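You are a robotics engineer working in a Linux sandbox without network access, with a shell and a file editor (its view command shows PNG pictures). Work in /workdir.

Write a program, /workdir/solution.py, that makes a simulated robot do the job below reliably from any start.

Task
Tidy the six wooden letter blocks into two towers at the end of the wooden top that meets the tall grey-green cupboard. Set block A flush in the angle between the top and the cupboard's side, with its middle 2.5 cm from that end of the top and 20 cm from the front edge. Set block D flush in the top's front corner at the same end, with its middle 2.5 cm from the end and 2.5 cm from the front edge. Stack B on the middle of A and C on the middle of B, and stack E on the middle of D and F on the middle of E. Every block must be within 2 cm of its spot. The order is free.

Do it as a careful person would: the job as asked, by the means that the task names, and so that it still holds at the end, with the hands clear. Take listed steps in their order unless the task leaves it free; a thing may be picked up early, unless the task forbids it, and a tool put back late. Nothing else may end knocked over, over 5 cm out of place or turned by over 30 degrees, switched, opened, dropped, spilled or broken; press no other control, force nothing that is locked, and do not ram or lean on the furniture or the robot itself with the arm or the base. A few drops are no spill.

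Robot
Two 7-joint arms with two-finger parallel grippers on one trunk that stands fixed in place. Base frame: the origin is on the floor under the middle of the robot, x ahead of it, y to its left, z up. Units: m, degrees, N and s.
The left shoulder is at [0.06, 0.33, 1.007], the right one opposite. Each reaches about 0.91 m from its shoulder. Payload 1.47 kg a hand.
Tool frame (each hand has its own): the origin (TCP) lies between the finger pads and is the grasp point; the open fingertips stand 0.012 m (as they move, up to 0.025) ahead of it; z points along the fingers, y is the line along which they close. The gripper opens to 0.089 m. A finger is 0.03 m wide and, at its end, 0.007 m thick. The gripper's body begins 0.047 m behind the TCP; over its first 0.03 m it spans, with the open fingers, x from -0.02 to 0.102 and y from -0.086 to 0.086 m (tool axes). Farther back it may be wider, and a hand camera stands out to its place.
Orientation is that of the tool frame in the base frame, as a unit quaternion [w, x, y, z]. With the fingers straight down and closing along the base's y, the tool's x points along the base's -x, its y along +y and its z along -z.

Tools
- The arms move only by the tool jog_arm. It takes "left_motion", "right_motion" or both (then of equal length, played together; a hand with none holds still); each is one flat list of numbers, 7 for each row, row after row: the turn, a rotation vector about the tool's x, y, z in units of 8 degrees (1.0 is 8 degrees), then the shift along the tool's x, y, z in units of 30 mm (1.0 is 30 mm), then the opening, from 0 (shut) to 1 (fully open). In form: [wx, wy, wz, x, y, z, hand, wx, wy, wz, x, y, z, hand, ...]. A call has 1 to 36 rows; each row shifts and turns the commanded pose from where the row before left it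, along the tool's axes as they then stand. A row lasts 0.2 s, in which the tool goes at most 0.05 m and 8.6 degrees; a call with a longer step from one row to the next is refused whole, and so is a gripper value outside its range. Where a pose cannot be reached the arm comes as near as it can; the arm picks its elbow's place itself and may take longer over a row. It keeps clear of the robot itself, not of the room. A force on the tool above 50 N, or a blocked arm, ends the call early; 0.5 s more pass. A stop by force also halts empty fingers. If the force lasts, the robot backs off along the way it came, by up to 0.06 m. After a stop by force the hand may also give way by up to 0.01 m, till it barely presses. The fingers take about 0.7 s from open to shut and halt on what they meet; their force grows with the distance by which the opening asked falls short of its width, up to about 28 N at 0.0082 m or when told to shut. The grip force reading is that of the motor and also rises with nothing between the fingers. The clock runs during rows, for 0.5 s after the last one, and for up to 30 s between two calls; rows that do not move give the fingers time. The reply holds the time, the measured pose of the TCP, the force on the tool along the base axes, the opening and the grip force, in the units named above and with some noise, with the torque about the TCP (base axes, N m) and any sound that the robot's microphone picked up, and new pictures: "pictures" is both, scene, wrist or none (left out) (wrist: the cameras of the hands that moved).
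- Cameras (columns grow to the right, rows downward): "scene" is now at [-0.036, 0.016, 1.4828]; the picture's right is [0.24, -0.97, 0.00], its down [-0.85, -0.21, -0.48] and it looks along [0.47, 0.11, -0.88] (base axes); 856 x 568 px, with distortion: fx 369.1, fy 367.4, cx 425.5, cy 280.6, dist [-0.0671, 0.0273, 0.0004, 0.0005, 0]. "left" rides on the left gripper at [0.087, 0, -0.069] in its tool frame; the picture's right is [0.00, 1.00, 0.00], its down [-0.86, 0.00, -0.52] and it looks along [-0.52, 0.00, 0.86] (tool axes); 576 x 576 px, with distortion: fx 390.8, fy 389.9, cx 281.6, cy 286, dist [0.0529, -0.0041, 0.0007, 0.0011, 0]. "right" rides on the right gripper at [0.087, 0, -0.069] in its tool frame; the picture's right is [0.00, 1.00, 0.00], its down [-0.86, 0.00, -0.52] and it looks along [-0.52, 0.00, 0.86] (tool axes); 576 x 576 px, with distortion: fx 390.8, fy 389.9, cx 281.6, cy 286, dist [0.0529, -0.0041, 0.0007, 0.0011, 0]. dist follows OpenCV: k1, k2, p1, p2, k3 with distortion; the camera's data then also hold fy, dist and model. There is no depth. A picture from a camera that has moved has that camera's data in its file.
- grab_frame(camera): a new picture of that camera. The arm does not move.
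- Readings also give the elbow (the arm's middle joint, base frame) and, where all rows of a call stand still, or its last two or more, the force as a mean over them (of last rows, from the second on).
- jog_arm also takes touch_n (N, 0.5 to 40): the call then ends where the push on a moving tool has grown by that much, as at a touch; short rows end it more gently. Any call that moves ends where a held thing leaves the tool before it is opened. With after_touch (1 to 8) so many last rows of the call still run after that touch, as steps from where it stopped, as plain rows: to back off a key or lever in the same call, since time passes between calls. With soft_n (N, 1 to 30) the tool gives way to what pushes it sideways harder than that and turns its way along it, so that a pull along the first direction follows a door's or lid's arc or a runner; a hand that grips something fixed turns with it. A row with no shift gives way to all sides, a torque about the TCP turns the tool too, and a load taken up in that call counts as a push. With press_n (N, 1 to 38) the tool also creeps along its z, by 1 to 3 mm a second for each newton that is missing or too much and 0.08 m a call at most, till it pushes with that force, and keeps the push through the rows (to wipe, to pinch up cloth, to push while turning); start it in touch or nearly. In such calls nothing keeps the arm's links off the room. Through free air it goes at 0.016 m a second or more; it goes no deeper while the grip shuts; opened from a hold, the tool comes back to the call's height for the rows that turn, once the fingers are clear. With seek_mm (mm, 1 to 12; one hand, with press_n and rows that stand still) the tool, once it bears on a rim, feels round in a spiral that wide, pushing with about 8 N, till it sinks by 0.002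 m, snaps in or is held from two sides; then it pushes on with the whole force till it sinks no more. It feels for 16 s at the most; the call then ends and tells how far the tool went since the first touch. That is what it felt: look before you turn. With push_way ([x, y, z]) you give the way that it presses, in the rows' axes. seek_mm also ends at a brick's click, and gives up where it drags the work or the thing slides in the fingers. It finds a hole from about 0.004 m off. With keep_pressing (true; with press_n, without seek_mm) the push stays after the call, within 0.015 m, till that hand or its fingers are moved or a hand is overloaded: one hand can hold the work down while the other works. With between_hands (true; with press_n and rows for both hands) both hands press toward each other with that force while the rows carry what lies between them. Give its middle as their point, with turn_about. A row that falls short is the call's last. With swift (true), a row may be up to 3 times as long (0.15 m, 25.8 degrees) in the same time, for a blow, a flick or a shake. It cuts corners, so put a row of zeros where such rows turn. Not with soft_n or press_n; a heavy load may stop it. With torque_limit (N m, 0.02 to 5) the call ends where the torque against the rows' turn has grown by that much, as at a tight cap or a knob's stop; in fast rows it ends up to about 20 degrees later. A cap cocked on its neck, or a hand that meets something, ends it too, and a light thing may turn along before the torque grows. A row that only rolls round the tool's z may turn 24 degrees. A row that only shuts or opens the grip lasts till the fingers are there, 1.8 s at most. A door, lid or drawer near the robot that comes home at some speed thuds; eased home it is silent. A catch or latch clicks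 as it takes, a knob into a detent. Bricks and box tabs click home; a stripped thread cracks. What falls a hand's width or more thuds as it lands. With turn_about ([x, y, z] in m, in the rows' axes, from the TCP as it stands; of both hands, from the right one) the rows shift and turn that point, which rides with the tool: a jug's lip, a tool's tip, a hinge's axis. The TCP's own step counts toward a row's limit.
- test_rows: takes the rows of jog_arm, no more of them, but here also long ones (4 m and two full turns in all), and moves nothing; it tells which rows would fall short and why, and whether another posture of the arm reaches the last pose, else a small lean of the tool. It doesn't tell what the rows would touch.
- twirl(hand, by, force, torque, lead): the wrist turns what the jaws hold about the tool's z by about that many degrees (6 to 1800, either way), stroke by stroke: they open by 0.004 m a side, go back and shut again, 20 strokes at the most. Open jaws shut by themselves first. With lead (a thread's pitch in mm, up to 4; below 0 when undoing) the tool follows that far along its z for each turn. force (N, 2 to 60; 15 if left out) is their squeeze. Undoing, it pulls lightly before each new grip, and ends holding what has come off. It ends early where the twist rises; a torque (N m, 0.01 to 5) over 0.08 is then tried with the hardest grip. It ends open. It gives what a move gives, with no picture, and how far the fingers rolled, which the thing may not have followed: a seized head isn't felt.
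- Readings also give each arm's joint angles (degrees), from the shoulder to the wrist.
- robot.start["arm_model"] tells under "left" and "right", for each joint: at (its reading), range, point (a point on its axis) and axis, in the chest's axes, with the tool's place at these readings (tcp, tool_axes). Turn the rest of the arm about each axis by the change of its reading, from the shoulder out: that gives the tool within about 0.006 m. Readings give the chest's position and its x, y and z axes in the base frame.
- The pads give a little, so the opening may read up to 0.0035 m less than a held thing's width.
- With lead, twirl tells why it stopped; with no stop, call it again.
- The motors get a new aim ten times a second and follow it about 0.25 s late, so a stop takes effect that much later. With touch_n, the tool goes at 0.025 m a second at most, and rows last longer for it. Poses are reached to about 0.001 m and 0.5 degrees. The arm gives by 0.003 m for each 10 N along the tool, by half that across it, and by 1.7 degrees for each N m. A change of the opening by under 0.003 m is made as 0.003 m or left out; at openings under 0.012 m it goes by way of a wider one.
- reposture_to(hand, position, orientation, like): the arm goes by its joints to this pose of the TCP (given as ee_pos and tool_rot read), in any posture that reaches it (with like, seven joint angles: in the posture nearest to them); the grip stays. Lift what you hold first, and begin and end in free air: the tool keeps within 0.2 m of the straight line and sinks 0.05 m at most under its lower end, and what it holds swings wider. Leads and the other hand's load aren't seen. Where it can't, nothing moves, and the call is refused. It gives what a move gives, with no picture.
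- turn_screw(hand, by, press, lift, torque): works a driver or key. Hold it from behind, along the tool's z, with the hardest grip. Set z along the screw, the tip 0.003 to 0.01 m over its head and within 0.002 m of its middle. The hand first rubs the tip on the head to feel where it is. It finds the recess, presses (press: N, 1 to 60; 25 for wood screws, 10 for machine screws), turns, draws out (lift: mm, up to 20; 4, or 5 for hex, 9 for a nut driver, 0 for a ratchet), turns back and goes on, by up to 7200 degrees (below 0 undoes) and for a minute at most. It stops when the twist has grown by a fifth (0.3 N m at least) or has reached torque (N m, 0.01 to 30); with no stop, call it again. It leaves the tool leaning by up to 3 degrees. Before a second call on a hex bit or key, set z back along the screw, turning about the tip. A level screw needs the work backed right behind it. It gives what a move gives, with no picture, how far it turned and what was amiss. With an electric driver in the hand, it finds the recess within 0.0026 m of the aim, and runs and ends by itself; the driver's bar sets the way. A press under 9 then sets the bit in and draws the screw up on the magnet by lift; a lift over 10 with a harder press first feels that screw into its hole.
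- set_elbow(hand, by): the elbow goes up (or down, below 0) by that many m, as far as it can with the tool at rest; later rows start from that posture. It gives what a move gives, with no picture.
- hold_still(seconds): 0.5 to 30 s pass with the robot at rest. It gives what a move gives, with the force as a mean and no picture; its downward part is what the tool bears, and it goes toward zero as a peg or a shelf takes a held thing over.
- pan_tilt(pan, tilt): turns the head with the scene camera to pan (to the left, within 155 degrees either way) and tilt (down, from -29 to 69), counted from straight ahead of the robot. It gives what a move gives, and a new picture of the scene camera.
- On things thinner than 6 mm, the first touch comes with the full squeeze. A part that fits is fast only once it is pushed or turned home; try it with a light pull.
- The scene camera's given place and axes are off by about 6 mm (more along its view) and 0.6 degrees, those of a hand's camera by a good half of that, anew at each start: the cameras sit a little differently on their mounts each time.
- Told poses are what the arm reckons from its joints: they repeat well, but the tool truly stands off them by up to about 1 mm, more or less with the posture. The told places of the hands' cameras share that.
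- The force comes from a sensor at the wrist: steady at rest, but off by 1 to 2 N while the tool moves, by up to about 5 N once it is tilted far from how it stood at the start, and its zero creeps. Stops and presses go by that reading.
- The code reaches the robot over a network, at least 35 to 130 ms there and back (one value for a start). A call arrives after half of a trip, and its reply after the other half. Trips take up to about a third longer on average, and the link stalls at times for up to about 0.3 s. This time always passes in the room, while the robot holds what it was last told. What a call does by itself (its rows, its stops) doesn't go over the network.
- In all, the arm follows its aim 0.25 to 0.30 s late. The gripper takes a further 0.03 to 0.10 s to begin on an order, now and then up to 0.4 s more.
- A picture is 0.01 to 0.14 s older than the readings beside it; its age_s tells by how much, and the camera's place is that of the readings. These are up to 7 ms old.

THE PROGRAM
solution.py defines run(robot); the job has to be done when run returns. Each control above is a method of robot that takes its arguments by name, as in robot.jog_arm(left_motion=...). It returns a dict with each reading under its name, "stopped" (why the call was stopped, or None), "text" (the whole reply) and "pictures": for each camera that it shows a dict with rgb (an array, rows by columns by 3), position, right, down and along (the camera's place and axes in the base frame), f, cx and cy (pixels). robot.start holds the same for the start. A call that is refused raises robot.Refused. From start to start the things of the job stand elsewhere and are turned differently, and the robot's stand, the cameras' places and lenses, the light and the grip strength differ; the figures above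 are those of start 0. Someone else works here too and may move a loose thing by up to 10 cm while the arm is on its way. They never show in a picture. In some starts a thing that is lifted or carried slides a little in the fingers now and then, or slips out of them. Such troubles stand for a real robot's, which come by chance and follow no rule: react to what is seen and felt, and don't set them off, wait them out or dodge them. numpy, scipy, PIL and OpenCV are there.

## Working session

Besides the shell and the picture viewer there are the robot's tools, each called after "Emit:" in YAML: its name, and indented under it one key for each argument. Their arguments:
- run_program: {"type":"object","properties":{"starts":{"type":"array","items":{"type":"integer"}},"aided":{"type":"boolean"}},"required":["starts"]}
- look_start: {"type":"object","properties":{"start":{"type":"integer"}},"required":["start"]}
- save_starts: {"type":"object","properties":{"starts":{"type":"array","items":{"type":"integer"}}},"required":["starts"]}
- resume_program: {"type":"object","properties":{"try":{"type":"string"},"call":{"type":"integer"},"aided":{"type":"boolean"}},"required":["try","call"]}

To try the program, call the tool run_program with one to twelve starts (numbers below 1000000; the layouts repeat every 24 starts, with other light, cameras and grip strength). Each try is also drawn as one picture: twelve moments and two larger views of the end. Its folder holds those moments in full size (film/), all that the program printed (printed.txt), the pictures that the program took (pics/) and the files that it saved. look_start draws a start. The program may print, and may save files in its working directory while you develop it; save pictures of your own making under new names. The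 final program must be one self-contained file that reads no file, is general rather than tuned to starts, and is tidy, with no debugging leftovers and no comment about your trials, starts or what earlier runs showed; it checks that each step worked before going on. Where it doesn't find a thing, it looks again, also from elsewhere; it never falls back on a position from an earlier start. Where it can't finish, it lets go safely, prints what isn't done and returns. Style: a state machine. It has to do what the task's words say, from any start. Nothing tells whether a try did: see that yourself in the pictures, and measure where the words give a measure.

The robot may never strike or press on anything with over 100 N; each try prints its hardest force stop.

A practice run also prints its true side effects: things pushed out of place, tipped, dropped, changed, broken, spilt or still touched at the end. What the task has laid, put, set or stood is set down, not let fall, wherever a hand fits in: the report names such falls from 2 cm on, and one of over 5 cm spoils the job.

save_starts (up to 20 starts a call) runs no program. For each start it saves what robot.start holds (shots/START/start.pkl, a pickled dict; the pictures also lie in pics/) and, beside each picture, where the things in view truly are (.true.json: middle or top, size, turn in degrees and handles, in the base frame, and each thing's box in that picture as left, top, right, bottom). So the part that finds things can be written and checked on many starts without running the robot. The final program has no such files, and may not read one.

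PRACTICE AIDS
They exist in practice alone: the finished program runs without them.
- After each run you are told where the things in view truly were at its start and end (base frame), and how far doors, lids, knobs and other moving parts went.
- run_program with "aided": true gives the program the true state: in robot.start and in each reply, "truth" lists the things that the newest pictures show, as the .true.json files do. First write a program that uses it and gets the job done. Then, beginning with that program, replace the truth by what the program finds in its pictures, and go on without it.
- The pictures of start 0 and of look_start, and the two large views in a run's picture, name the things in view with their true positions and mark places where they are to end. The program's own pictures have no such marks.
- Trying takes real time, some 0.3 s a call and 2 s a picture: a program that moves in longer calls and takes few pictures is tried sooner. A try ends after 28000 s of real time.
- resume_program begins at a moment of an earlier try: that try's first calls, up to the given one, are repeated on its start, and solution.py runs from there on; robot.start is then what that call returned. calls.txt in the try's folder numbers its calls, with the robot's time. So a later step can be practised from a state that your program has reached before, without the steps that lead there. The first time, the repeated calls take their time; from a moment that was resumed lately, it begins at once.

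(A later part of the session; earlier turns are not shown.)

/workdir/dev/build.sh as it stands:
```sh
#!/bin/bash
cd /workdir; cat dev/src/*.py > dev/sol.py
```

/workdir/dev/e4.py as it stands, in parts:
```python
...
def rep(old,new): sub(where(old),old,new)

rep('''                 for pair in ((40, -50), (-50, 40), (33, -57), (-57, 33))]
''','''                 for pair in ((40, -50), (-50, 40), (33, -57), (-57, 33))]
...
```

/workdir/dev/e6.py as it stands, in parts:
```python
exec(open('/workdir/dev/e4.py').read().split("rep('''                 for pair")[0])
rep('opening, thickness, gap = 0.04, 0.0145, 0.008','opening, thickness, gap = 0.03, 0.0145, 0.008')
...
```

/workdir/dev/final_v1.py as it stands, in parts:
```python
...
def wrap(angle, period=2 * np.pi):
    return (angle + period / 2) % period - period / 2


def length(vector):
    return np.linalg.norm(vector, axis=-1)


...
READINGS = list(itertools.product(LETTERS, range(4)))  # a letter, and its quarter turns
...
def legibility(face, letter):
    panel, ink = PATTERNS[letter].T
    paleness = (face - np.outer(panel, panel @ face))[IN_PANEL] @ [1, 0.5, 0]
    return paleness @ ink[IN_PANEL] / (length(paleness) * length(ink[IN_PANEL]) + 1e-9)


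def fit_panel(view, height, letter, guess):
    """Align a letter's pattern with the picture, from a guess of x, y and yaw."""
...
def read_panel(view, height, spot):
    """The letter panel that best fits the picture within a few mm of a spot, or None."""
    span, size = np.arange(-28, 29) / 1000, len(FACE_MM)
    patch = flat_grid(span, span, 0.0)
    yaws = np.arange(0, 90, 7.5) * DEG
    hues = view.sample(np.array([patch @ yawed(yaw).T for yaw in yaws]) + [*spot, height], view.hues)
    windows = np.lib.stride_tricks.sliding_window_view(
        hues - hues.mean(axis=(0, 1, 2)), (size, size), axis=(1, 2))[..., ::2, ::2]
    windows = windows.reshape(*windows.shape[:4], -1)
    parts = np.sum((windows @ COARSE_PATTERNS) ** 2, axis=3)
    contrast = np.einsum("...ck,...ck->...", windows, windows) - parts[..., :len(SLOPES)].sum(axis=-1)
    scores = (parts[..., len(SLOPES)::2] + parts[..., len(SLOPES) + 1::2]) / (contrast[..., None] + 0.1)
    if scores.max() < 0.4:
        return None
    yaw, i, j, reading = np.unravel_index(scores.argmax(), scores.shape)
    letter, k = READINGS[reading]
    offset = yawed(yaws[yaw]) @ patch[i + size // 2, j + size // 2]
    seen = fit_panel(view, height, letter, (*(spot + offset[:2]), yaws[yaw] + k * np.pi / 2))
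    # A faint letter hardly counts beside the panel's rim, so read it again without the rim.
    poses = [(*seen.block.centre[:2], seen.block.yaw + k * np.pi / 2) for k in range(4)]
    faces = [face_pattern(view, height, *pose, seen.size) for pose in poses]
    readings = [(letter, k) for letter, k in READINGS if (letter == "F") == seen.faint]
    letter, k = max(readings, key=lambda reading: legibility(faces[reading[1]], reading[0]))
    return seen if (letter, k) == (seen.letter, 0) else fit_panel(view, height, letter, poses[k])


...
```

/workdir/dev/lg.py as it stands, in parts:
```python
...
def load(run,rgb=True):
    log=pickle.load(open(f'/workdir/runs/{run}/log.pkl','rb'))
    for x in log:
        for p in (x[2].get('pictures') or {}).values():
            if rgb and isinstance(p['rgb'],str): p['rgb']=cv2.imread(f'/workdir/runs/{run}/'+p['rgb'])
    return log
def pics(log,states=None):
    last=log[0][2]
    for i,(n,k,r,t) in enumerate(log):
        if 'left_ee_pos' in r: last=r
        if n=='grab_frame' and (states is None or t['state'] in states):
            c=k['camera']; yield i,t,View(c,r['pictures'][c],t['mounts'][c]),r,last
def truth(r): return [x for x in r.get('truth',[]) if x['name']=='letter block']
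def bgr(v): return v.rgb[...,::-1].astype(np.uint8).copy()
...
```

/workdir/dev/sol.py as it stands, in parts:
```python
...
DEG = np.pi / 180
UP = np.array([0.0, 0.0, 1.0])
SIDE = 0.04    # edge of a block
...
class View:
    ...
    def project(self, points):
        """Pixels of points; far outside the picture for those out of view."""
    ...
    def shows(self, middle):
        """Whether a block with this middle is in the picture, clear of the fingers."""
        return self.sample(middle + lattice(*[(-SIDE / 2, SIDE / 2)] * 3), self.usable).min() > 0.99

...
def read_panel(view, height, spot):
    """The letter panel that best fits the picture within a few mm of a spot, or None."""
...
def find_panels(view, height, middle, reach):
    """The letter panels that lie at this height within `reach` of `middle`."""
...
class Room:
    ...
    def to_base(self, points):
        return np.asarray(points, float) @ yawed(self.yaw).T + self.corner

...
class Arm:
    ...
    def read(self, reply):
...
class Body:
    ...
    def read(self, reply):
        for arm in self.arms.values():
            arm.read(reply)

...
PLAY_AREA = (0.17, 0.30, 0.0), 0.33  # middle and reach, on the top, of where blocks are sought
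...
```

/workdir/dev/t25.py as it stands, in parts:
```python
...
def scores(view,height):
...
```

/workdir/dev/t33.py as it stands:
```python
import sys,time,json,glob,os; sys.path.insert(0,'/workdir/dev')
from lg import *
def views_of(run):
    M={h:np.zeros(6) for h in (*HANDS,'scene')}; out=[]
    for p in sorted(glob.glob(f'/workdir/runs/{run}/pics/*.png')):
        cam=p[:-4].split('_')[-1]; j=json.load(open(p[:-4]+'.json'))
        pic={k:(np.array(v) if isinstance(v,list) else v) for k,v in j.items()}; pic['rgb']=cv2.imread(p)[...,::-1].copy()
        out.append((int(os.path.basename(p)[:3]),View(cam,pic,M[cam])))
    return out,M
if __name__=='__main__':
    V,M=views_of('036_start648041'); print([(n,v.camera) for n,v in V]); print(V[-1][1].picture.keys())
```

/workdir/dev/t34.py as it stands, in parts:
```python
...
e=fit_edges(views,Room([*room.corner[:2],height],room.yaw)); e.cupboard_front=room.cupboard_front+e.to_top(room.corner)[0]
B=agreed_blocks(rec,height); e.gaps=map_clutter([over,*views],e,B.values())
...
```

```bash
cd /workdir && cat > dev/t37.py <<'E'
import sys,time; sys.path.insert(0,'/workdir/dev')
from t33 import *
exec(open('/workdir/dev/t34.py').read().split("print(e.corner")[0])
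v=D[61]
f=lambda s: s and '%s %s yaw%d px%s size%.3f below%.2f q%.2f leg%.2f ink%.2f clear=%s'%(s.letter,s.block.centre,s.block.yaw/DEG,s.pixel.round(),s.size,s.below,s.quality,s.legibility,s.ink,s.clear)
for s in find_panels(v,e.height+SIDE,e.to_base(PLAY_AREA[0]),PLAY_AREA[1]): print('found',f(s))
for k,b in sorted(B.items()): print('at',k,f(read_panel(v,b.top,b.centre[:2])),'shows',v.shows(b.centre),v.project(b.centre+UP*.02).round())
im=bgr(v); p=v.project(B['B'].centre+UP*.02).round().astype(int); x=int(np.clip(p[0]-48,0,480)); y=int(np.clip(p[1]-48,0,480))
cv2.imwrite('/workdir/dev/m1.png',np.hstack([im,cv2.resize(im[y:y+96,x:x+96],(576,576),interpolation=cv2.INTER_CUBIC)]))
E
python3 dev/t37.py; grep -n "def inspect" -A 28 dev/sol.py
```

```text
found A [ 0.6072 -0.0629  0.8698] yaw89 px[273. 276.] size0.993 below0.11 q0.86 leg0.89 ink0.59 clear=True
found E [0.7115 0.0712 0.8698] yaw39 px[514. 409.] size0.969 below0.11 q0.68 leg0.82 ink1.35 clear=True
at A None shows False [846. 404.]
at B B [0.712  0.0716 0.8698] yaw38 px[514. 410.] size0.961 below0.11 q0.73 leg0.89 ink1.37 clear=True shows True [516. 410.]
at C None shows False [629. 240.]
at D None shows False [1227.  203.]
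at E None shows False [644. 410.]
at F None shows False [880. 233.]
1805:    def inspect(self):
1806-        letter = min(self.tumbled & self.blocks.keys())
1807-        self.tumbled.discard(letter)
1808-        self.lying.pop(letter, None)
1809-        middle, views = self.blocks[letter].centre, []
1810-        for arm in self.arms_for(middle):
1811-            if len(views) < 4:
1812-                views += self.look_at_sides(arm, self.blocks[letter])
1813-        on_top = first(self.letters_in(view, levels=(0,)).get(letter) for view in views)
1814-        for view in views:
1815-            self.observe(view)
1816-        self.forget(letter)
1817-        block = on_top or find_bare_top(views, middle, 0.015)
1818-        if not block or any(map(block.overlaps, self.blocks.values())):
1819-            self.mirages.append(self.last_seen[letter])
1820-            return State.CHOOSE
1821-        self.blocks[letter] = block
1822-        side = side_to_turn_up(views, block, letter, bool(on_top))
1823-        if side is not None:
1824-            self.lying[letter] = side
1825-        return State.CHOOSE
1826-
1827-    def review(self):
1828-        for tower in TOWERS:
1829-            letter = first(filter(self.in_place, tower[::-1]))
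1830-            if letter is None:
1831-                continue
1832-            point = self.blocks[letter].centre + UP * SIDE / 2
1833-            arms = sorted(self.arms, key=lambda arm: arm is not self.busy)
```

View /workdir/dev/m1.png

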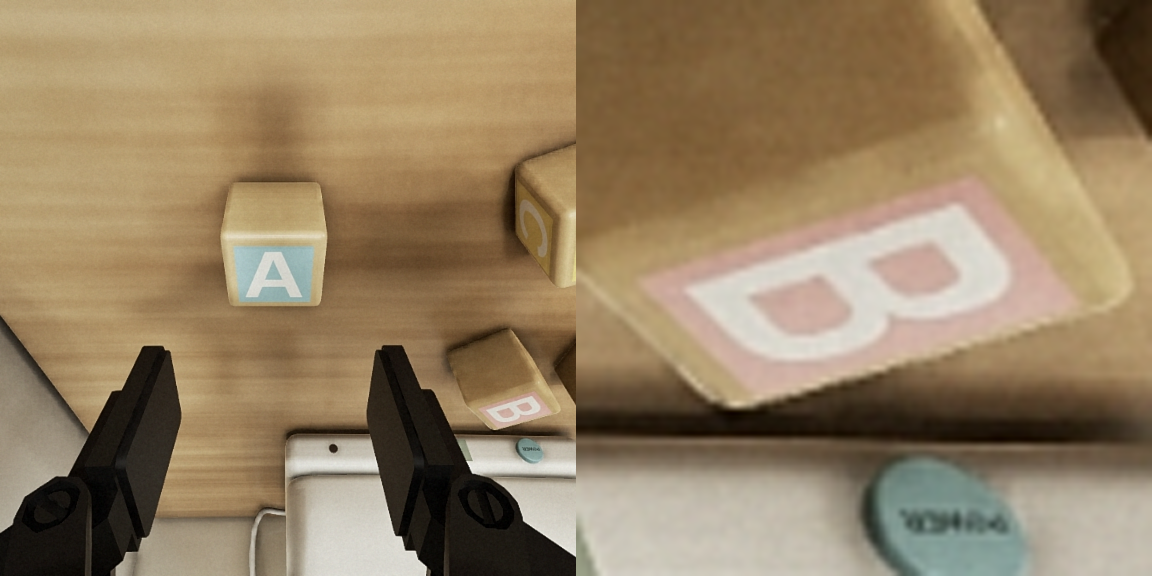

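```bash
cd /workdir && cat > dev/e7.py <<'E'
exec(open('/workdir/dev/e4.py').read().split("rep('''                 for pair")[0])
rep('''    readings = [(letter, k) for letter, k in READINGS if (letter == "F") == seen.faint]
    letter, k = max(readings, key=lambda reading: legibility(faces[reading[1]], reading[0]))
    return seen if (letter, k) == (seen.letter, 0) else fit_panel(view, height, letter, poses[k])
''','''    scores = {(letter, k): legibility(faces[k], letter)
              for letter, k in READINGS if (letter == "F") == seen.faint}
    # The alignment favours the letter that it was made for, so a close rival gets one of its own.
    rivals = [reading for reading in sorted(scores, key=scores.get)[-2:]
              if scores[reading] > max(scores.values()) - 0.15]
    return max((seen if (letter, k) == (seen.letter, 0) else fit_panel(view, height, letter, poses[k])
                for letter, k in rivals), key=lambda sighting: sighting.legibility)
''')
E
python3 dev/e7.py && bash dev/build.sh && python3 dev/t37.py | head -8; nproc; cat > dev/t38.py <<'E'
import os; os.environ['OMP_NUM_THREADS']=os.environ['OPENBLAS_NUM_THREADS']='1'
import sys,time; sys.path.insert(0,'/workdir/dev')
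from lg import *
import final_v1 as old
from multiprocessing import Pool
cv2.setNumThreads(1)
def one(run):
    C=Counter(); rng=np.random.default_rng(0); notes=[]
    try: log=load(run)
    except Exception: return C,notes
    for i,t,v,r,last in pics(log,('approach','check','set_down','review')):
        if v.camera=='scene' or v.rgb is None: continue
        T=truth(r)
        for L,(c,yaw) in t['blocks'].items():
            x=[x for x in T if length(np.array(x['centre'])-c)<.005 and not x.get('tilt')]
            if not x or not v.shows(c): continue
            for k in range(3):
                spot=c[:2]+rng.uniform(-.007,.007,2)
                for name,f in (('old',old.read_panel),('new',read_panel)):
                    t0=time.process_time(); s=f(v,c[2]+.02,spot); C[name+' t']+=time.process_time()-t0
                    kind='none' if not(s and s.clear) else 'ok' if s.letter==L else 'WRONG'
                    if kind=='ok' and name=='new' and L!='F': C['turn ok' if abs(wrap(s.block.yaw-x[0]['yaw']*DEG-0,np.pi/2))<.1 else 'turn bad']+=1
                    C[name+' '+kind]+=1
                    if kind=='WRONG': notes.append((name,run,i,L,s.letter,round(s.legibility,2)))
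    return C,notes
if __name__=='__main__':
    runs=[r for r in sorted(os.listdir('/workdir/runs')) if r[:3] in('022','023','024','025','029','037') and os.path.exists(f'/workdir/runs/{r}/log.pkl')]
    print(len(runs)); C=Counter()
    with Pool(os.cpu_count()) as p:
        for c,n in p.imap_unordered(one,runs):
            C+=c
            for x in n: print(x)
    print(sorted(C.items()))
E
timeout 560 python3 dev/t38.py
```

```text
found A [ 0.6072 -0.0629  0.8698] yaw89 px[273. 276.] size0.993 below0.11 q0.86 leg0.89 ink0.59 clear=True
found B [0.712  0.0716 0.8698] yaw38 px[514. 410.] size0.960 below0.11 q0.73 leg0.89 ink1.37 clear=True
at A None shows False [846. 404.]
at B B [0.712  0.0716 0.8698] yaw38 px[514. 410.] size0.961 below0.11 q0.73 leg0.89 ink1.37 clear=True shows True [516. 410.]
at C None shows False [629. 240.]
at D None shows False [1227.  203.]
at E None shows False [644. 410.]
at F None shows False [880. 233.]
2
24
('old', '025_start56', 72, 'B', 'C', np.float64(0.91))
('new', '025_start56', 72, 'B', 'C', np.float64(0.91))
('old', '025_start56', 72, 'B', 'C', np.float64(0.9))
('new', '025_start56', 72, 'B', 'C', np.float64(0.9))
('old', '025_start56', 72, 'B', 'C', np.float64(0.91))
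('new', '025_start56', 72, 'B', 'C', np.float64(0.91))
[('new WRONG', 3), ('new none', 1446), ('new ok', 1623), ('new t', 104.60646986), ('old WRONG', 3), ('old none', 1446), ('old ok', 1623), ('old t', 96.727872779), ('turn ok', 1370)]
```

```bash
cd /workdir; ls; ls dev dev/src; wc -l dev/src/*.py; cat dev/build.sh; cat dev/mk.sh; cat dev/e7.py | head -30; cat dev/e4.py | head -20
```

```text
__pycache__
dev
pics
runs
shots
solution.py
start0
dev:
a1.py
avg.pkl
build.sh
e1.py
e2.py
e3.py
e4.py
e5.py
e6.py
e7.py
ed.py
ev.py
exp_lib.py
final_v1.py
kin.py
lg.py
lint.py
m1.png
m2.png
mk.sh
mkres.py
mont.py
o1.txt
o2.txt
pc.py
shape.py
sol.py
src
src_v1
st
t1.py
t10.py
t11.py
t12.py
t13.py
t14.py
t15.py
t16.py
t17.py
t18.py
t19.py
t2.py
t20.py
t21.py
t22.py
t23.py
t24.py
t25.py
t26.py
t27.py
t28.py
t29.py
t3.py
t30.py
t31.py
t32.py
t33.py
t34.py
t35.py
t36.py
t37.py
t38.py
t4.py
t5.py
t6.py
t7.py
t8.py
t9.py
trace.py
vis0.py
wrap.py
x_corner.py
x_fetch.py
x_resume.py
x_slide.py
x_stop.py
x_tumble.py

dev/src:
00_head.py
10_view.py
20_letters.py
30_bare.py
40_room.py
45_survey.py
50_arm.py
60_hands.py
70_job.py
  118 dev/src/00_head.py
   75 dev/src/10_view.py
  163 dev/src/20_letters.py
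   89 dev/src/30_bare.py
   50 dev/src/40_room.py
  168 dev/src/45_survey.py
  601 dev/src/50_arm.py
   59 dev/src/60_hands.py
  543 dev/src/70_job.py
 1866 total
#!/bin/bash
cd /workdir; cat dev/src/*.py > dev/sol.py
#!/bin/bash
cd /workdir; bash dev/build.sh; cat dev/sol.py "$@" dev/trace.py dev/wrap.py > solution.py; python3 -m py_compile solution.py
exec(open('/workdir/dev/e4.py').read().split("rep('''                 for pair")[0])
rep('''    readings = [(letter, k) for letter, k in READINGS if (letter == "F") == seen.faint]
    letter, k = max(readings, key=lambda reading: legibility(faces[reading[1]], reading[0]))
    return seen if (letter, k) == (seen.letter, 0) else fit_panel(view, height, letter, poses[k])
''','''    scores = {(letter, k): legibility(faces[k], letter)
              for letter, k in READINGS if (letter == "F") == seen.faint}
    # The alignment favours the letter that it was made for, so a close rival gets one of its own.
    rivals = [reading for reading in sorted(scores, key=scores.get)[-2:]
              if scores[reading] > max(scores.values()) - 0.15]
    return max((seen if (letter, k) == (seen.letter, 0) else fit_panel(view, height, letter, poses[k])
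                for letter, k in rivals), key=lambda sighting: sighting.legibility)
''')
def sub(path, old, new):
    s=open(path).read(); assert s.count(old)==1,(path,old,s.count(old)); open(path,'w').write(s.replace(old,new))
import glob
def where(text):
    f=[p for p in sorted(glob.glob('/workdir/dev/src/*.py')) if text in open(p).read()]; assert len(f)==1,(text,f); return f[0]
def rep(old,new): sub(where(old),old,new)

rep('''                 for pair in ((40, -50), (-50, 40), (33, -57), (-57, 33))]
''','''                 for pair in ((40, -50), (-50, 40), (33, -57), (-57, 33))]
# For sliding a block: it lies PUSH_GAP off the flat back of one fingertip, outside the jaws.
PUSH_GAP = 0.012
PUSH = Grip(33 * DEG, np.array([0.002, GRIPS[0].opening / 2 + 0.007 + PUSH_GAP + SIDE / 2, 0.033]))
RUN_UPS = (0.03, 0.04, 0.05, 0.06)  # how far before its target a block is set down to be slid there
''')
rep('''    def rehearse_taking(self, arm, grip, block):
''','''    def slide(self, arm, before, source, target):
        """Down beside the block, on until it stands on the target, and back off it."""
        route = self.onto_block(arm, before, PUSH, source)
        end = facing_like(PUSH.pose(target), before.end)
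        return route and self.empty(arm, PUSH).straight(
```

```bash
cd /workdir; cat dev/src/70_job.py
```

```text
# ---------------------------------------------------------------------------- the job

TOLERANCE = 0.008     # a block farther than this from its target is set again
FLUSH = 7 * DEG       # a bottom block turned more than this from the top's edges isn't flush
NEIGHBOURLY = 0.12    # blocks this near each other may be in the hand's way
MOVES_PER_BLOCK = 24  # moves begun for one block before it is left
MOST_STEPS = 600      # states passed before the job is given up
LOOK_HEIGHT = 0.17    # least height of a hand over the top while it looks around
OPEN_AIR = (0.10, 0.35, 0.0)         # over this point of the top either arm has room all round
PLAY_AREA = (0.17, 0.30, 0.0), 0.33  # middle and reach, on the top, of where blocks are sought
HEAD_POSES = [(0, 48), (-12, 45), (10, 52), (-5, 40)]  # pans and tilts in degrees, tried in turn
# Points over the top that each hand looks straight down on, for the edges and the other things.
OVERHEAD_VIEWS = {"right": [(0.27, 0.24, SIDE), (0.08, 0.12, 0.0)],
                  "left": [(0.27, 0.38, 2 * SIDE), (0.16, 0.48, 2 * SIDE), (0.08, 0.58, SIDE)]}
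SEARCH_PLACES = [(0.12, 0.15, SIDE), (0.15, 0.36, SIDE), (0.28, 0.25, SIDE), (0.15, 0.55, SIDE)]


class State(Enum):
    FIND_TOP = auto()     # the top's height, roughly
    FIND_CORNER = auto()  # its corner and the cupboard, roughly
    SURVEY = auto()       # cameras, edges, blocks and other things, closely
    CHOOSE = auto()       # the next block, and how to move it
    APPROACH = auto()     # go above the block and look again
    GRASP = auto()
    CARRY = auto()
    SET_DOWN = auto()
    SLIDE = auto()        # push the block the last way, where the arm can't hold it square
    CHECK = auto()        # see where the block has come to stand
    PUT_AWAY = auto()     # the block in the hand can't go to its target: find it another place
    DROPPED = auto()      # the block has slipped out of the hand, or is left where it touches down
    SEARCH = auto()       # look around for blocks whose place isn't known
    INSPECT = auto()      # see which way up a block lies that may have tumbled
    REVIEW = auto()       # look at the finished towers
    FINISH = auto()       # let go, clear the hands and report
    END = auto()


class Job:
    """The state machine. Each state is the method of that name, which returns the next state."""

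    def __init__(self, robot):
        self.robot, self.body = robot, Body(robot)
        self.arms = list(self.body.arms.values())
        self.busy = None        # the arm that is away from its parking place
        self.head_poses = list(HEAD_POSES)
        self.rough_height = None
        self.room = None
        self.overview = None    # the head's picture of the top
        self.blocks = {}        # where the blocks are believed to be
        self.last_seen = {}     # where blocks were before they were lost
        self.mirages = []       # outlines that proved not to be blocks
        self.settled = set()    # blocks that the hand has set down
        self.tumbled = set()    # blocks that may lie another way up than is known
        self.lying = {}         # for blocks that lie wrongly, the bearing of the side to turn up
        self.left = {}          # blocks that are given up, with the reason
        self.tries = Counter()  # moves begun, by block
        self.move = None
        self.failed = []        # moves that didn't work out
        self.setbacks = 0       # times that the block in the hand couldn't be set down
        self.trouble = None     # why the job as a whole ends early

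    def run(self):
        state = State.FIND_TOP
        for step in itertools.count():
            if step == MOST_STEPS:
                state = self.give_up("it takes too many steps")
            try:
                state = getattr(self, state.name.lower())()
            except self.robot.Refused as refusal:
                state = self.give_up(f"a move was refused ({refusal})")
            if state is State.END:
                return

    def give_up(self, trouble):
        self.trouble = trouble
        return State.FINISH

    # What is known.

    def target(self, letter):
        if letter in SUPPORTS:
            return Block(self.blocks[SUPPORTS[letter]].centre + UP * SIDE, self.room.yaw)
        return Block(self.room.spot(letter), self.room.yaw)

    def ready_for(self, letter):
        return letter not in SUPPORTS or self.in_place(SUPPORTS[letter])

    def in_place(self, letter):
        return (letter in self.blocks and letter in self.settled and self.ready_for(letter)
                and length(self.blocks[letter].centre - self.target(letter).centre) < TOLERANCE)

    def covered(self, block):
        return any(other.above(block) for other in self.blocks.values())

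    def forget(self, letter):
        if letter in self.blocks:
            self.last_seen[letter] = self.blocks.pop(letter)

    def planner(self, letter, without=(), slack=0.0):
        blocks = {name: block for name, block in self.blocks.items() if name not in without}
        return Planner(self.arms, self.busy, self.room, blocks, letter, self.failed, slack)

    @property
    def legs(self):
        """A planner for the legs of the move that is under way."""
        return self.planner(self.move.letter, slack=0.002)

    def letters_in(self, view, levels):
        """The blocks whose letters a picture shows: at these levels, or where they are expected."""
        middle, reach = self.room.to_base(PLAY_AREA[0]), PLAY_AREA[1]
        seen = {}
        for level in levels:
            for sighting in find_panels(view, self.room.height + SIDE * (level + 1), middle, reach):
                supported = any(map(sighting.block.above, self.blocks.values()))
                if level == 0 or supported and sighting.letter not in self.blocks:
                    seen[sighting.letter] = sighting.block
        for letter, block in self.blocks.items():
            sighting = read_panel(view, block.top, block.centre[:2])
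            if sighting and sighting.clear and sighting.letter == letter:
                seen[letter] = sighting.block
            elif letter in seen and is_side_of(view, seen[letter], block):
                del seen[letter]
        return seen

    def observe(self, view, focus=None, levels=(0,)):
        """Take in a picture. The block in `focus` is measured anew, others only if they have
        moved. Returns the blocks seen, and those that have moved."""
        seen = self.letters_in(view, levels)
        if focus in self.blocks and focus not in seen:
            block = recognise(view, self.blocks[focus], focus)
            if block and not any(map(block.overlaps, seen.values())):
                seen[focus] = block
        moved = {letter for letter, block in seen.items()
                 if letter not in self.blocks or block.differs(self.blocks[letter])}
        self.blocks.update({letter: seen[letter] for letter in seen if letter in moved | {focus}})
        for letter, block in list(self.blocks.items()):
            if letter not in seen and any(block.above(other) or block.overlaps(other)
                                          for other in seen.values()):
                self.forget(letter)
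        return set(seen), moved

    def find_bare_block(self, views):
        """A block with no letter on top, on the wooden top or on another block; or None."""
        def possible(centres):
            local = self.room.to_top(centres)
            free = self.room.clutter_distance(local.reshape(-1, 3)).reshape(local.shape[:2]) > 0.01
            for block in [*self.blocks.values(), *self.mirages]:
                free &= length(centres - block.centre) > 0.035
            return free & (local[..., :2].min(axis=-1) > 0)

        areas = [(self.room.to_base(PLAY_AREA[0]) + UP * SIDE / 2, PLAY_AREA[1])]
        areas += [(block.centre + UP * SIDE, SIDE / 2) for block in self.blocks.values()]
        return first(find_bare_top(views, *area, possible) for area in areas)

    # Getting about with an empty hand.

    def parking_pose(self, arm, height):
        place = arm.shoulder[:2] + [0.22, np.copysign(0.12, arm.shoulder[1])]
        return arm.hanging_at(np.array([*place, height + 0.22]))

    def pilot(self, arm):
        return Pilot(arm, self.room, self.blocks.values(), self.body.openings[arm.hand])

    def go_to(self, arm, pose):
        """Returns whether the hand got there."""
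        route = self.pilot(arm).travel(arm.here, pose)
        return bool(route) and self.body.drive(arm, route.poses)

    def straighten(self):
        """Work twists the upper arm. Where that stands upright, it can be turned back on the spot."""
        arm = self.busy
        if arm and abs(arm.joints[2]) > 45 * DEG:
            outward = -arm.homeward(self.room.to_base(OPEN_AIR))
            if self.go_to(arm, arm.hanging_at(arm.shoulder + outward * UPRIGHT_REACH + UP * 0.06)):
                self.body.raise_elbow(arm)
                self.body.untwist(arm)

    def park(self):
        """Take the busy arm out of the other's way and raise its elbow. Returns whether it got there."""
        if self.busy:
            self.straighten()
            if not self.go_to(self.busy, self.parking_pose(self.busy, self.room.height)):
                return False
            self.body.raise_elbow(self.busy)
        self.busy = None
        return True

    def engage(self, arm):
        """Make this arm the busy one, if the other can be parked."""
        if arm is self.busy or self.park():
            self.busy = arm
        return arm is self.busy

    def look_at(self, arm, point, roll, lean=-28 * DEG):
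        """A picture of a point, or of as near it as this arm gets with that roll; or None."""
        if not self.engage(arm):
            return None
        pilot = Pilot(arm, self.room, self.blocks.values(), FULL_OPENING)
        heading = bearing(point - arm.shoulder) + roll
        home, off_cupboard = arm.homeward(point), yawed(self.room.yaw)[:, 1]
        shifts = lattice(np.arange(0, 0.3, 0.03), [0, 0.04, 0.08, 0.12]) @ [home, off_cupboard]
        for shift in sorted(shifts.reshape(-1, 3), key=length):
            pose = arm.looking_at(point + shift, heading, lean * np.cos(roll), 0.27)
            pose = pose.at_height(max(pose.position[2], self.room.height + LOOK_HEIGHT))
            route = pilot.travel(arm.here, pose)
            if route:
                self.body.drive(arm, route.poses, FULL_OPENING)
                return self.body.view(arm.hand)
        return None

    def look_around(self, arm, point):
        """Pictures of a point from four sides."""
        rolls = arm.in_turn(np.array([135, 45, -45, -135]) * DEG)
        return filter(None, (self.look_at(arm, point, roll) for roll in rolls))

    def look_at_sides(self, arm, block):
        """Pictures that show a block's top, each with another of its sides."""
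        views = []
        for roll in arm.in_turn([arm.roll(block.centre, side.yaw) for side in block.sides]):
            before = block.centre + yawed(bearing(block.centre - arm.shoulder) + roll)[:, 0] * 0.08
            views.append(self.look_at(arm, before, np.clip(roll, -EASY_ROLL, EASY_ROLL), lean=0.0))
        return [view for view in views if view and view.shows(block.centre)]

    def arms_for(self, point):
        """Both arms, the handier for this point first."""
        return sorted(self.arms, key=lambda arm: length(point - arm.shoulder) - 0.1 * (arm is self.busy))

    def rise(self, arm, z):
        """Go up to a height: drawn back where the reach needs that, else as far as the arm gets."""
        pilot, straight_up = self.pilot(arm), arm.pose.at_height(max(z, arm.pose.position[2]))
        goal = pilot.above(arm.pose, z - arm.pose.position[2])
        route = goal and pilot.straight(arm.here, goal)
        poses = route.poses if route else list(filter(arm.reaches, between(arm.pose, straight_up)))
        self.body.drive(arm, poses)

    def lower(self, arm, z):
        """Go down slowly until something is touched, to this height at most."""
        self.body.drive(arm, between(arm.pose, arm.pose.at_height(z), step=0.0015), touch_n=2.5)

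    def look_again(self, letter):
        """The block's place counts as known only if the busy hand's camera now shows it."""
        seen, _ = self.observe(self.body.view(self.busy.hand), focus=letter)
        if letter not in seen:
            self.forget(letter)
        return State.CHOOSE

    # The states.

    def find_top(self):
        body, pairs, height = self.body, [], None
        views = {arm.hand: body.view(arm.hand, self.robot.start) for arm in self.arms}
        for shift in ([-0.07, 0, 0], [0, 0.05, 0.03], [0.07, 0, 0.03]):
            for arm in self.arms:
                body.drive(arm, between(arm.pose, arm.pose.shifted(np.array(shift))))
                pairs.append((views[arm.hand], body.view(arm.hand)))
                views[arm.hand] = pairs[-1][1]
            height = find_height(pairs)
            if height:
                break
        else:
            return self.give_up("the wooden top was not found")
        for arm in self.arms:
            body.drive(arm, between(arm.pose, facing_like(self.parking_pose(arm, height), arm.pose)))
            body.raise_elbow(arm)
        self.rough_height = height
        return State.FIND_CORNER

    def find_corner(self):
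        if not self.head_poses:
            return self.give_up("the top's corner and the blocks could not be measured")
        self.park()
        self.overview = self.body.view_from_head(*self.head_poses.pop(0))
        room = rough_corner(self.overview, self.rough_height)
        front = room and find_cupboard_front(self.overview, room)
        if room is None or front is None and self.head_poses:
            return State.FIND_CORNER
        room.cupboard_front = front or 0.0
        self.room = room
        return State.SURVEY

    def survey(self):
        room, views, records = self.room, [], []
        middle, reach = room.to_base(PLAY_AREA[0]), PLAY_AREA[1]
        for offset in ([0, 0, 0], [-0.04, -0.08, 0], [0.04, 0.06, 0]):
            for arm in self.arms[::-1]:
                new = list(self.look_around(arm, room.to_base(np.add([0.15, 0.33, SIDE], offset))))
                roll = np.copysign(45 * DEG, arm.roll(arm.pose.position, arm.pose.heading))
                new += filter(None, (self.look_at(arm, room.to_base(np.add(place, offset)), roll)
                                     for place in OVERHEAD_VIEWS[arm.hand]))
                records += [(view, sighting) for view in new
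                            for sighting in find_panels(view, room.height + SIDE, middle, reach)]
                views += new
            if any(sum(view.camera == hand for view, _ in records) < 8 for hand in HANDS):
                continue
            mounts = {hand: self.body.mounts[hand] for hand in HANDS}
            height, misfit = calibrate(records, mounts, room.height)
            edges = fit_edges(views, Room([*room.corner[:2], height], room.yaw))
            if edges and misfit < 1.5:
                break
        else:
            return State.FIND_CORNER
        edges.cupboard_front = room.cupboard_front + edges.to_top(room.corner)[0]
        self.room = edges
        self.blocks = agreed_blocks(records, height)
        self.room.gaps = map_clutter([self.overview, *views], self.room, self.blocks.values())
        return State.CHOOSE

    def choose(self):
        wanted = [letter for letter in LETTERS if letter not in self.left]
        if any(letter not in self.blocks for letter in wanted):
            return State.SEARCH
        if self.tumbled & self.blocks.keys():
            return State.INSPECT
        letter = first(name for name in wanted if self.ready_for(name) and not self.in_place(name))
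        if letter is None:
            return State.REVIEW
        self.tries[letter] += 1
        if self.tries[letter] > MOVES_PER_BLOCK:
            self.left[letter] = "it could not be brought to its spot"
            return State.CHOOSE
        self.straighten()
        self.move = self.plan_for(letter)
        if self.move:
            return State.APPROACH
        if self.busy or self.failed:
            self.park()
            self.failed.clear()
        else:
            self.left[letter] = "there is no safe way to move it"
        return State.CHOOSE

    def plan_for(self, letter):
        """The next move for a block: its own, or one that makes room for it."""
        source, target, planner = self.blocks[letter], self.target(letter), self.planner(letter)
        loose = {name: block for name, block in self.blocks.items()
                 if name != letter and not self.in_place(name)}
        in_the_way = [name for name, block in loose.items()
                      if block.above(source) or block.apart(target) < 1.5 * SIDE]
        if not in_the_way:
            righting = letter in self.lying and self.tries[letter] < MOVES_PER_BLOCK // 2
            move = (righting and planner.plan_righting(source.facing(self.lying[letter]))
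                    or planner.plan_toward(source, target))
            if move:
                return move
            near = [name for name, block in loose.items()
                    if min(block.apart(source), block.apart(target)) < NEIGHBOURLY]
            if near and self.planner(letter, without=near).plan_toward(source, target):
                in_the_way = near
        for name in sorted(in_the_way, key=lambda name: loose[name].apart(source)):
            planner = self.planner(name)
            places = [place for place in planner.free_places(loose[name], loose[name])
                      if min(place.apart(source), place.apart(target)) > NEIGHBOURLY + 0.005]
            move = not self.covered(loose[name]) and planner.plan_aside(loose[name], places)
            if move:
                return move
        return None

    def approach(self):
        move, arm = self.move, self.move.arm
        route = self.engage(arm) and self.legs.to_block(arm, arm.here, move.grip, move.source)
        if not (route and self.body.drive(arm, route.poses, move.grip.opening)):
            self.failed.append(move)
            return State.CHOOSE
        seen, moved = self.observe(self.body.view(arm.hand), focus=move.letter)
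        # A block that a search has just found where it was lost is only hidden from here.
        hidden = move.letter in self.last_seen and not self.last_seen[move.letter].differs(move.source)
        if move.letter not in self.blocks or not (move.letter in seen or hidden):
            self.forget(move.letter)
            return State.SEARCH
        if moved:
            return State.CHOOSE
        move.source = self.blocks[move.letter].facing(move.source.yaw)
        return State.SLIDE if move.grip is PUSH else State.GRASP

    def grasp(self):
        move, arm = self.move, self.move.arm
        route = self.legs.onto_block(arm, arm.here, move.grip, move.source)
        if route and self.body.drive(arm, route.poses, touch_n=4):
            self.body.drive(arm, [], 0.0)
            if arm.holds_block and arm.width < move.grip.width + 0.003:
                self.settled.discard(move.letter)
                self.setbacks = 0
                return State.CARRY
            self.body.drive(arm, [], move.grip.opening)
        self.failed.append(move)
        self.rise(arm, move.source.centre[2] + LOOK_RISE)
        return self.look_again(move.letter)

    def carry(self):
        move, arm = self.move, self.move.arm
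        route = self.legs.to_target(arm, arm.here, move.release, move.target)
        arrived = route and self.body.drive(arm, route.poses)
        if not arm.holds_block:
            return State.DROPPED
        return State.SET_DOWN if arrived else State.PUT_AWAY

    def set_down(self):
        move, arm = self.move, self.move.arm
        support = SUPPORTS.get(move.letter) if self.room.is_stacked(move.target) else None
        if support:
            self.observe(self.body.view(arm.hand), focus=support)
            if not self.in_place(support):
                return State.PUT_AWAY
            move.target = replace(move.target, centre=self.target(move.letter).centre)
        route = self.legs.onto_target(arm, arm.here, move.release, move.target)
        if not route:
            return State.PUT_AWAY
        rest = route.end.position[2] - NEARLY_DOWN
        if self.body.drive(arm, route.poses, touch_n=4) and arm.holds_block:
            self.lower(arm, rest - 0.008)
        if not arm.holds_block:
            return State.DROPPED
        early = arm.pose.position[2] - rest  # by how much the block has slid down in the fingers
        if not -0.006 < early < SIDE - 0.003:
            self.forget(support)
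            return State.DROPPED if self.setbacks and early > 0 else State.PUT_AWAY
        self.body.drive(arm, [], move.grip.opening)
        self.blocks[move.letter] = move.target
        self.settled.add(move.letter)
        if self.lying.pop(move.letter, None) is not None and not self.in_place(move.letter):
            self.tumbled.add(move.letter)
        return State.CHECK

    def slide(self):
        move, arm = self.move, self.move.arm
        route = self.legs.slide(arm, arm.here, move.source, move.target)
        if route and self.body.drive(arm, route.poses, touch_n=4):
            self.blocks[move.letter] = move.target
            self.settled.add(move.letter)
            return State.CHECK
        self.failed.append(move)
        self.rise(arm, move.source.centre[2] + LOOK_RISE)
        return self.look_again(move.letter)

    def check(self):
        move, arm = self.move, self.move.arm
        route = self.legs.off_block(arm, arm.here, move.release, move.target)
        if not (route and self.body.drive(arm, route.poses)):
            self.rise(arm, move.target.centre[2] + LOOK_RISE)
        return self.look_again(move.letter)

    def put_away(self):
        move, arm = self.move, self.move.arm
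        self.failed.append(replace(move))
        self.setbacks += 1
        place = self.setbacks <= 3 and self.planner(move.letter).place_for_held(move)
        if place:
            move.target = place
            return State.CARRY
        self.lower(arm, self.room.height)
        return State.DROPPED

    def dropped(self):
        move, arm = self.move, self.move.arm
        if not arm.holds_block:
            print(f"Block {move.letter} slipped out of the fingers.")
        self.forget(move.letter)
        self.last_seen[move.letter] = Block(arm.pose.position, 0.0)
        self.tumbled.add(move.letter)
        self.body.drive(arm, [], move.grip.opening)
        self.rise(arm, self.room.height + LOOK_HEIGHT)
        return self.look_again(move.letter)

    def search(self):
        def missing():
            return [letter for letter in LETTERS if letter not in {*self.blocks, *self.left}]

        places = [self.room.to_base([*self.room.to_top(self.last_seen[letter].centre)[:2], SIDE])
                  for letter in missing() if letter in self.last_seen]
        for place in [*places, *self.room.to_base(SEARCH_PLACES)]:
            for arm in self.arms_for(place):
                views = []
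                for view in self.look_around(arm, place):
                    self.observe(view, levels=(0, 1, 2))
                    views.append(view)
                    if not missing():
                        return State.CHOOSE
                bare = self.find_bare_block(views)
                if bare:
                    self.tumbled.add(missing()[0])
                    self.blocks[missing()[0]] = bare
                    return State.INSPECT
        self.left.update({letter: "it was not found" for letter in missing()})
        return State.CHOOSE

    def inspect(self):
        letter = min(self.tumbled & self.blocks.keys())
        self.tumbled.discard(letter)
        self.lying.pop(letter, None)
        middle, views = self.blocks[letter].centre, []
        for arm in self.arms_for(middle):
            if len(views) < 4:
                views += self.look_at_sides(arm, self.blocks[letter])
        on_top = first(self.letters_in(view, levels=(0,)).get(letter) for view in views)
        for view in views:
            self.observe(view)
        self.forget(letter)
        block = on_top or find_bare_top(views, middle, 0.015)
        if not block or any(map(block.overlaps, self.blocks.values())):
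            self.mirages.append(self.last_seen[letter])
            return State.CHOOSE
        self.blocks[letter] = block
        side = side_to_turn_up(views, block, letter, bool(on_top))
        if side is not None:
            self.lying[letter] = side
        return State.CHOOSE

    def review(self):
        for tower in TOWERS:
            letter = first(filter(self.in_place, tower[::-1]))
            if letter is None:
                continue
            point = self.blocks[letter].centre + UP * SIDE / 2
            arms = sorted(self.arms, key=lambda arm: arm is not self.busy)
            views = itertools.chain.from_iterable(self.look_around(arm, point) for arm in arms)
            if not any(letter in self.observe(view, focus=letter)[0] for view in views):
                self.forget(letter)
            if not self.in_place(letter):
                return State.CHOOSE
        return State.FINISH

    def finish(self):
        with suppress(self.robot.Refused):
            if self.busy and self.busy.holds_block:
                self.lower(self.busy, self.room.height)
                self.body.drive(self.busy, [], self.move.grip.opening)
                self.rise(self.busy, self.room.height + LOOK_HEIGHT)
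            self.park()
        undone = [letter for letter in LETTERS if not self.in_place(letter)]
        for letter in undone:
            reason = self.left.get(letter) or self.trouble or "the block under it is not in place"
            print(f"Not done: block {letter}, because {reason}.")
        for letter in filter(self.in_place, (tower[0] for tower in TOWERS)):
            twist = abs(wrap(self.blocks[letter].yaw - self.room.yaw, np.pi / 2))
            if twist > FLUSH:
                print(f"Not done: block {letter} is on its spot, but {twist / DEG:.0f} degrees off flush.")
        if not undone:
            print("Both towers stand.")
        return State.END


def run(robot):
    Job(robot).run()
```

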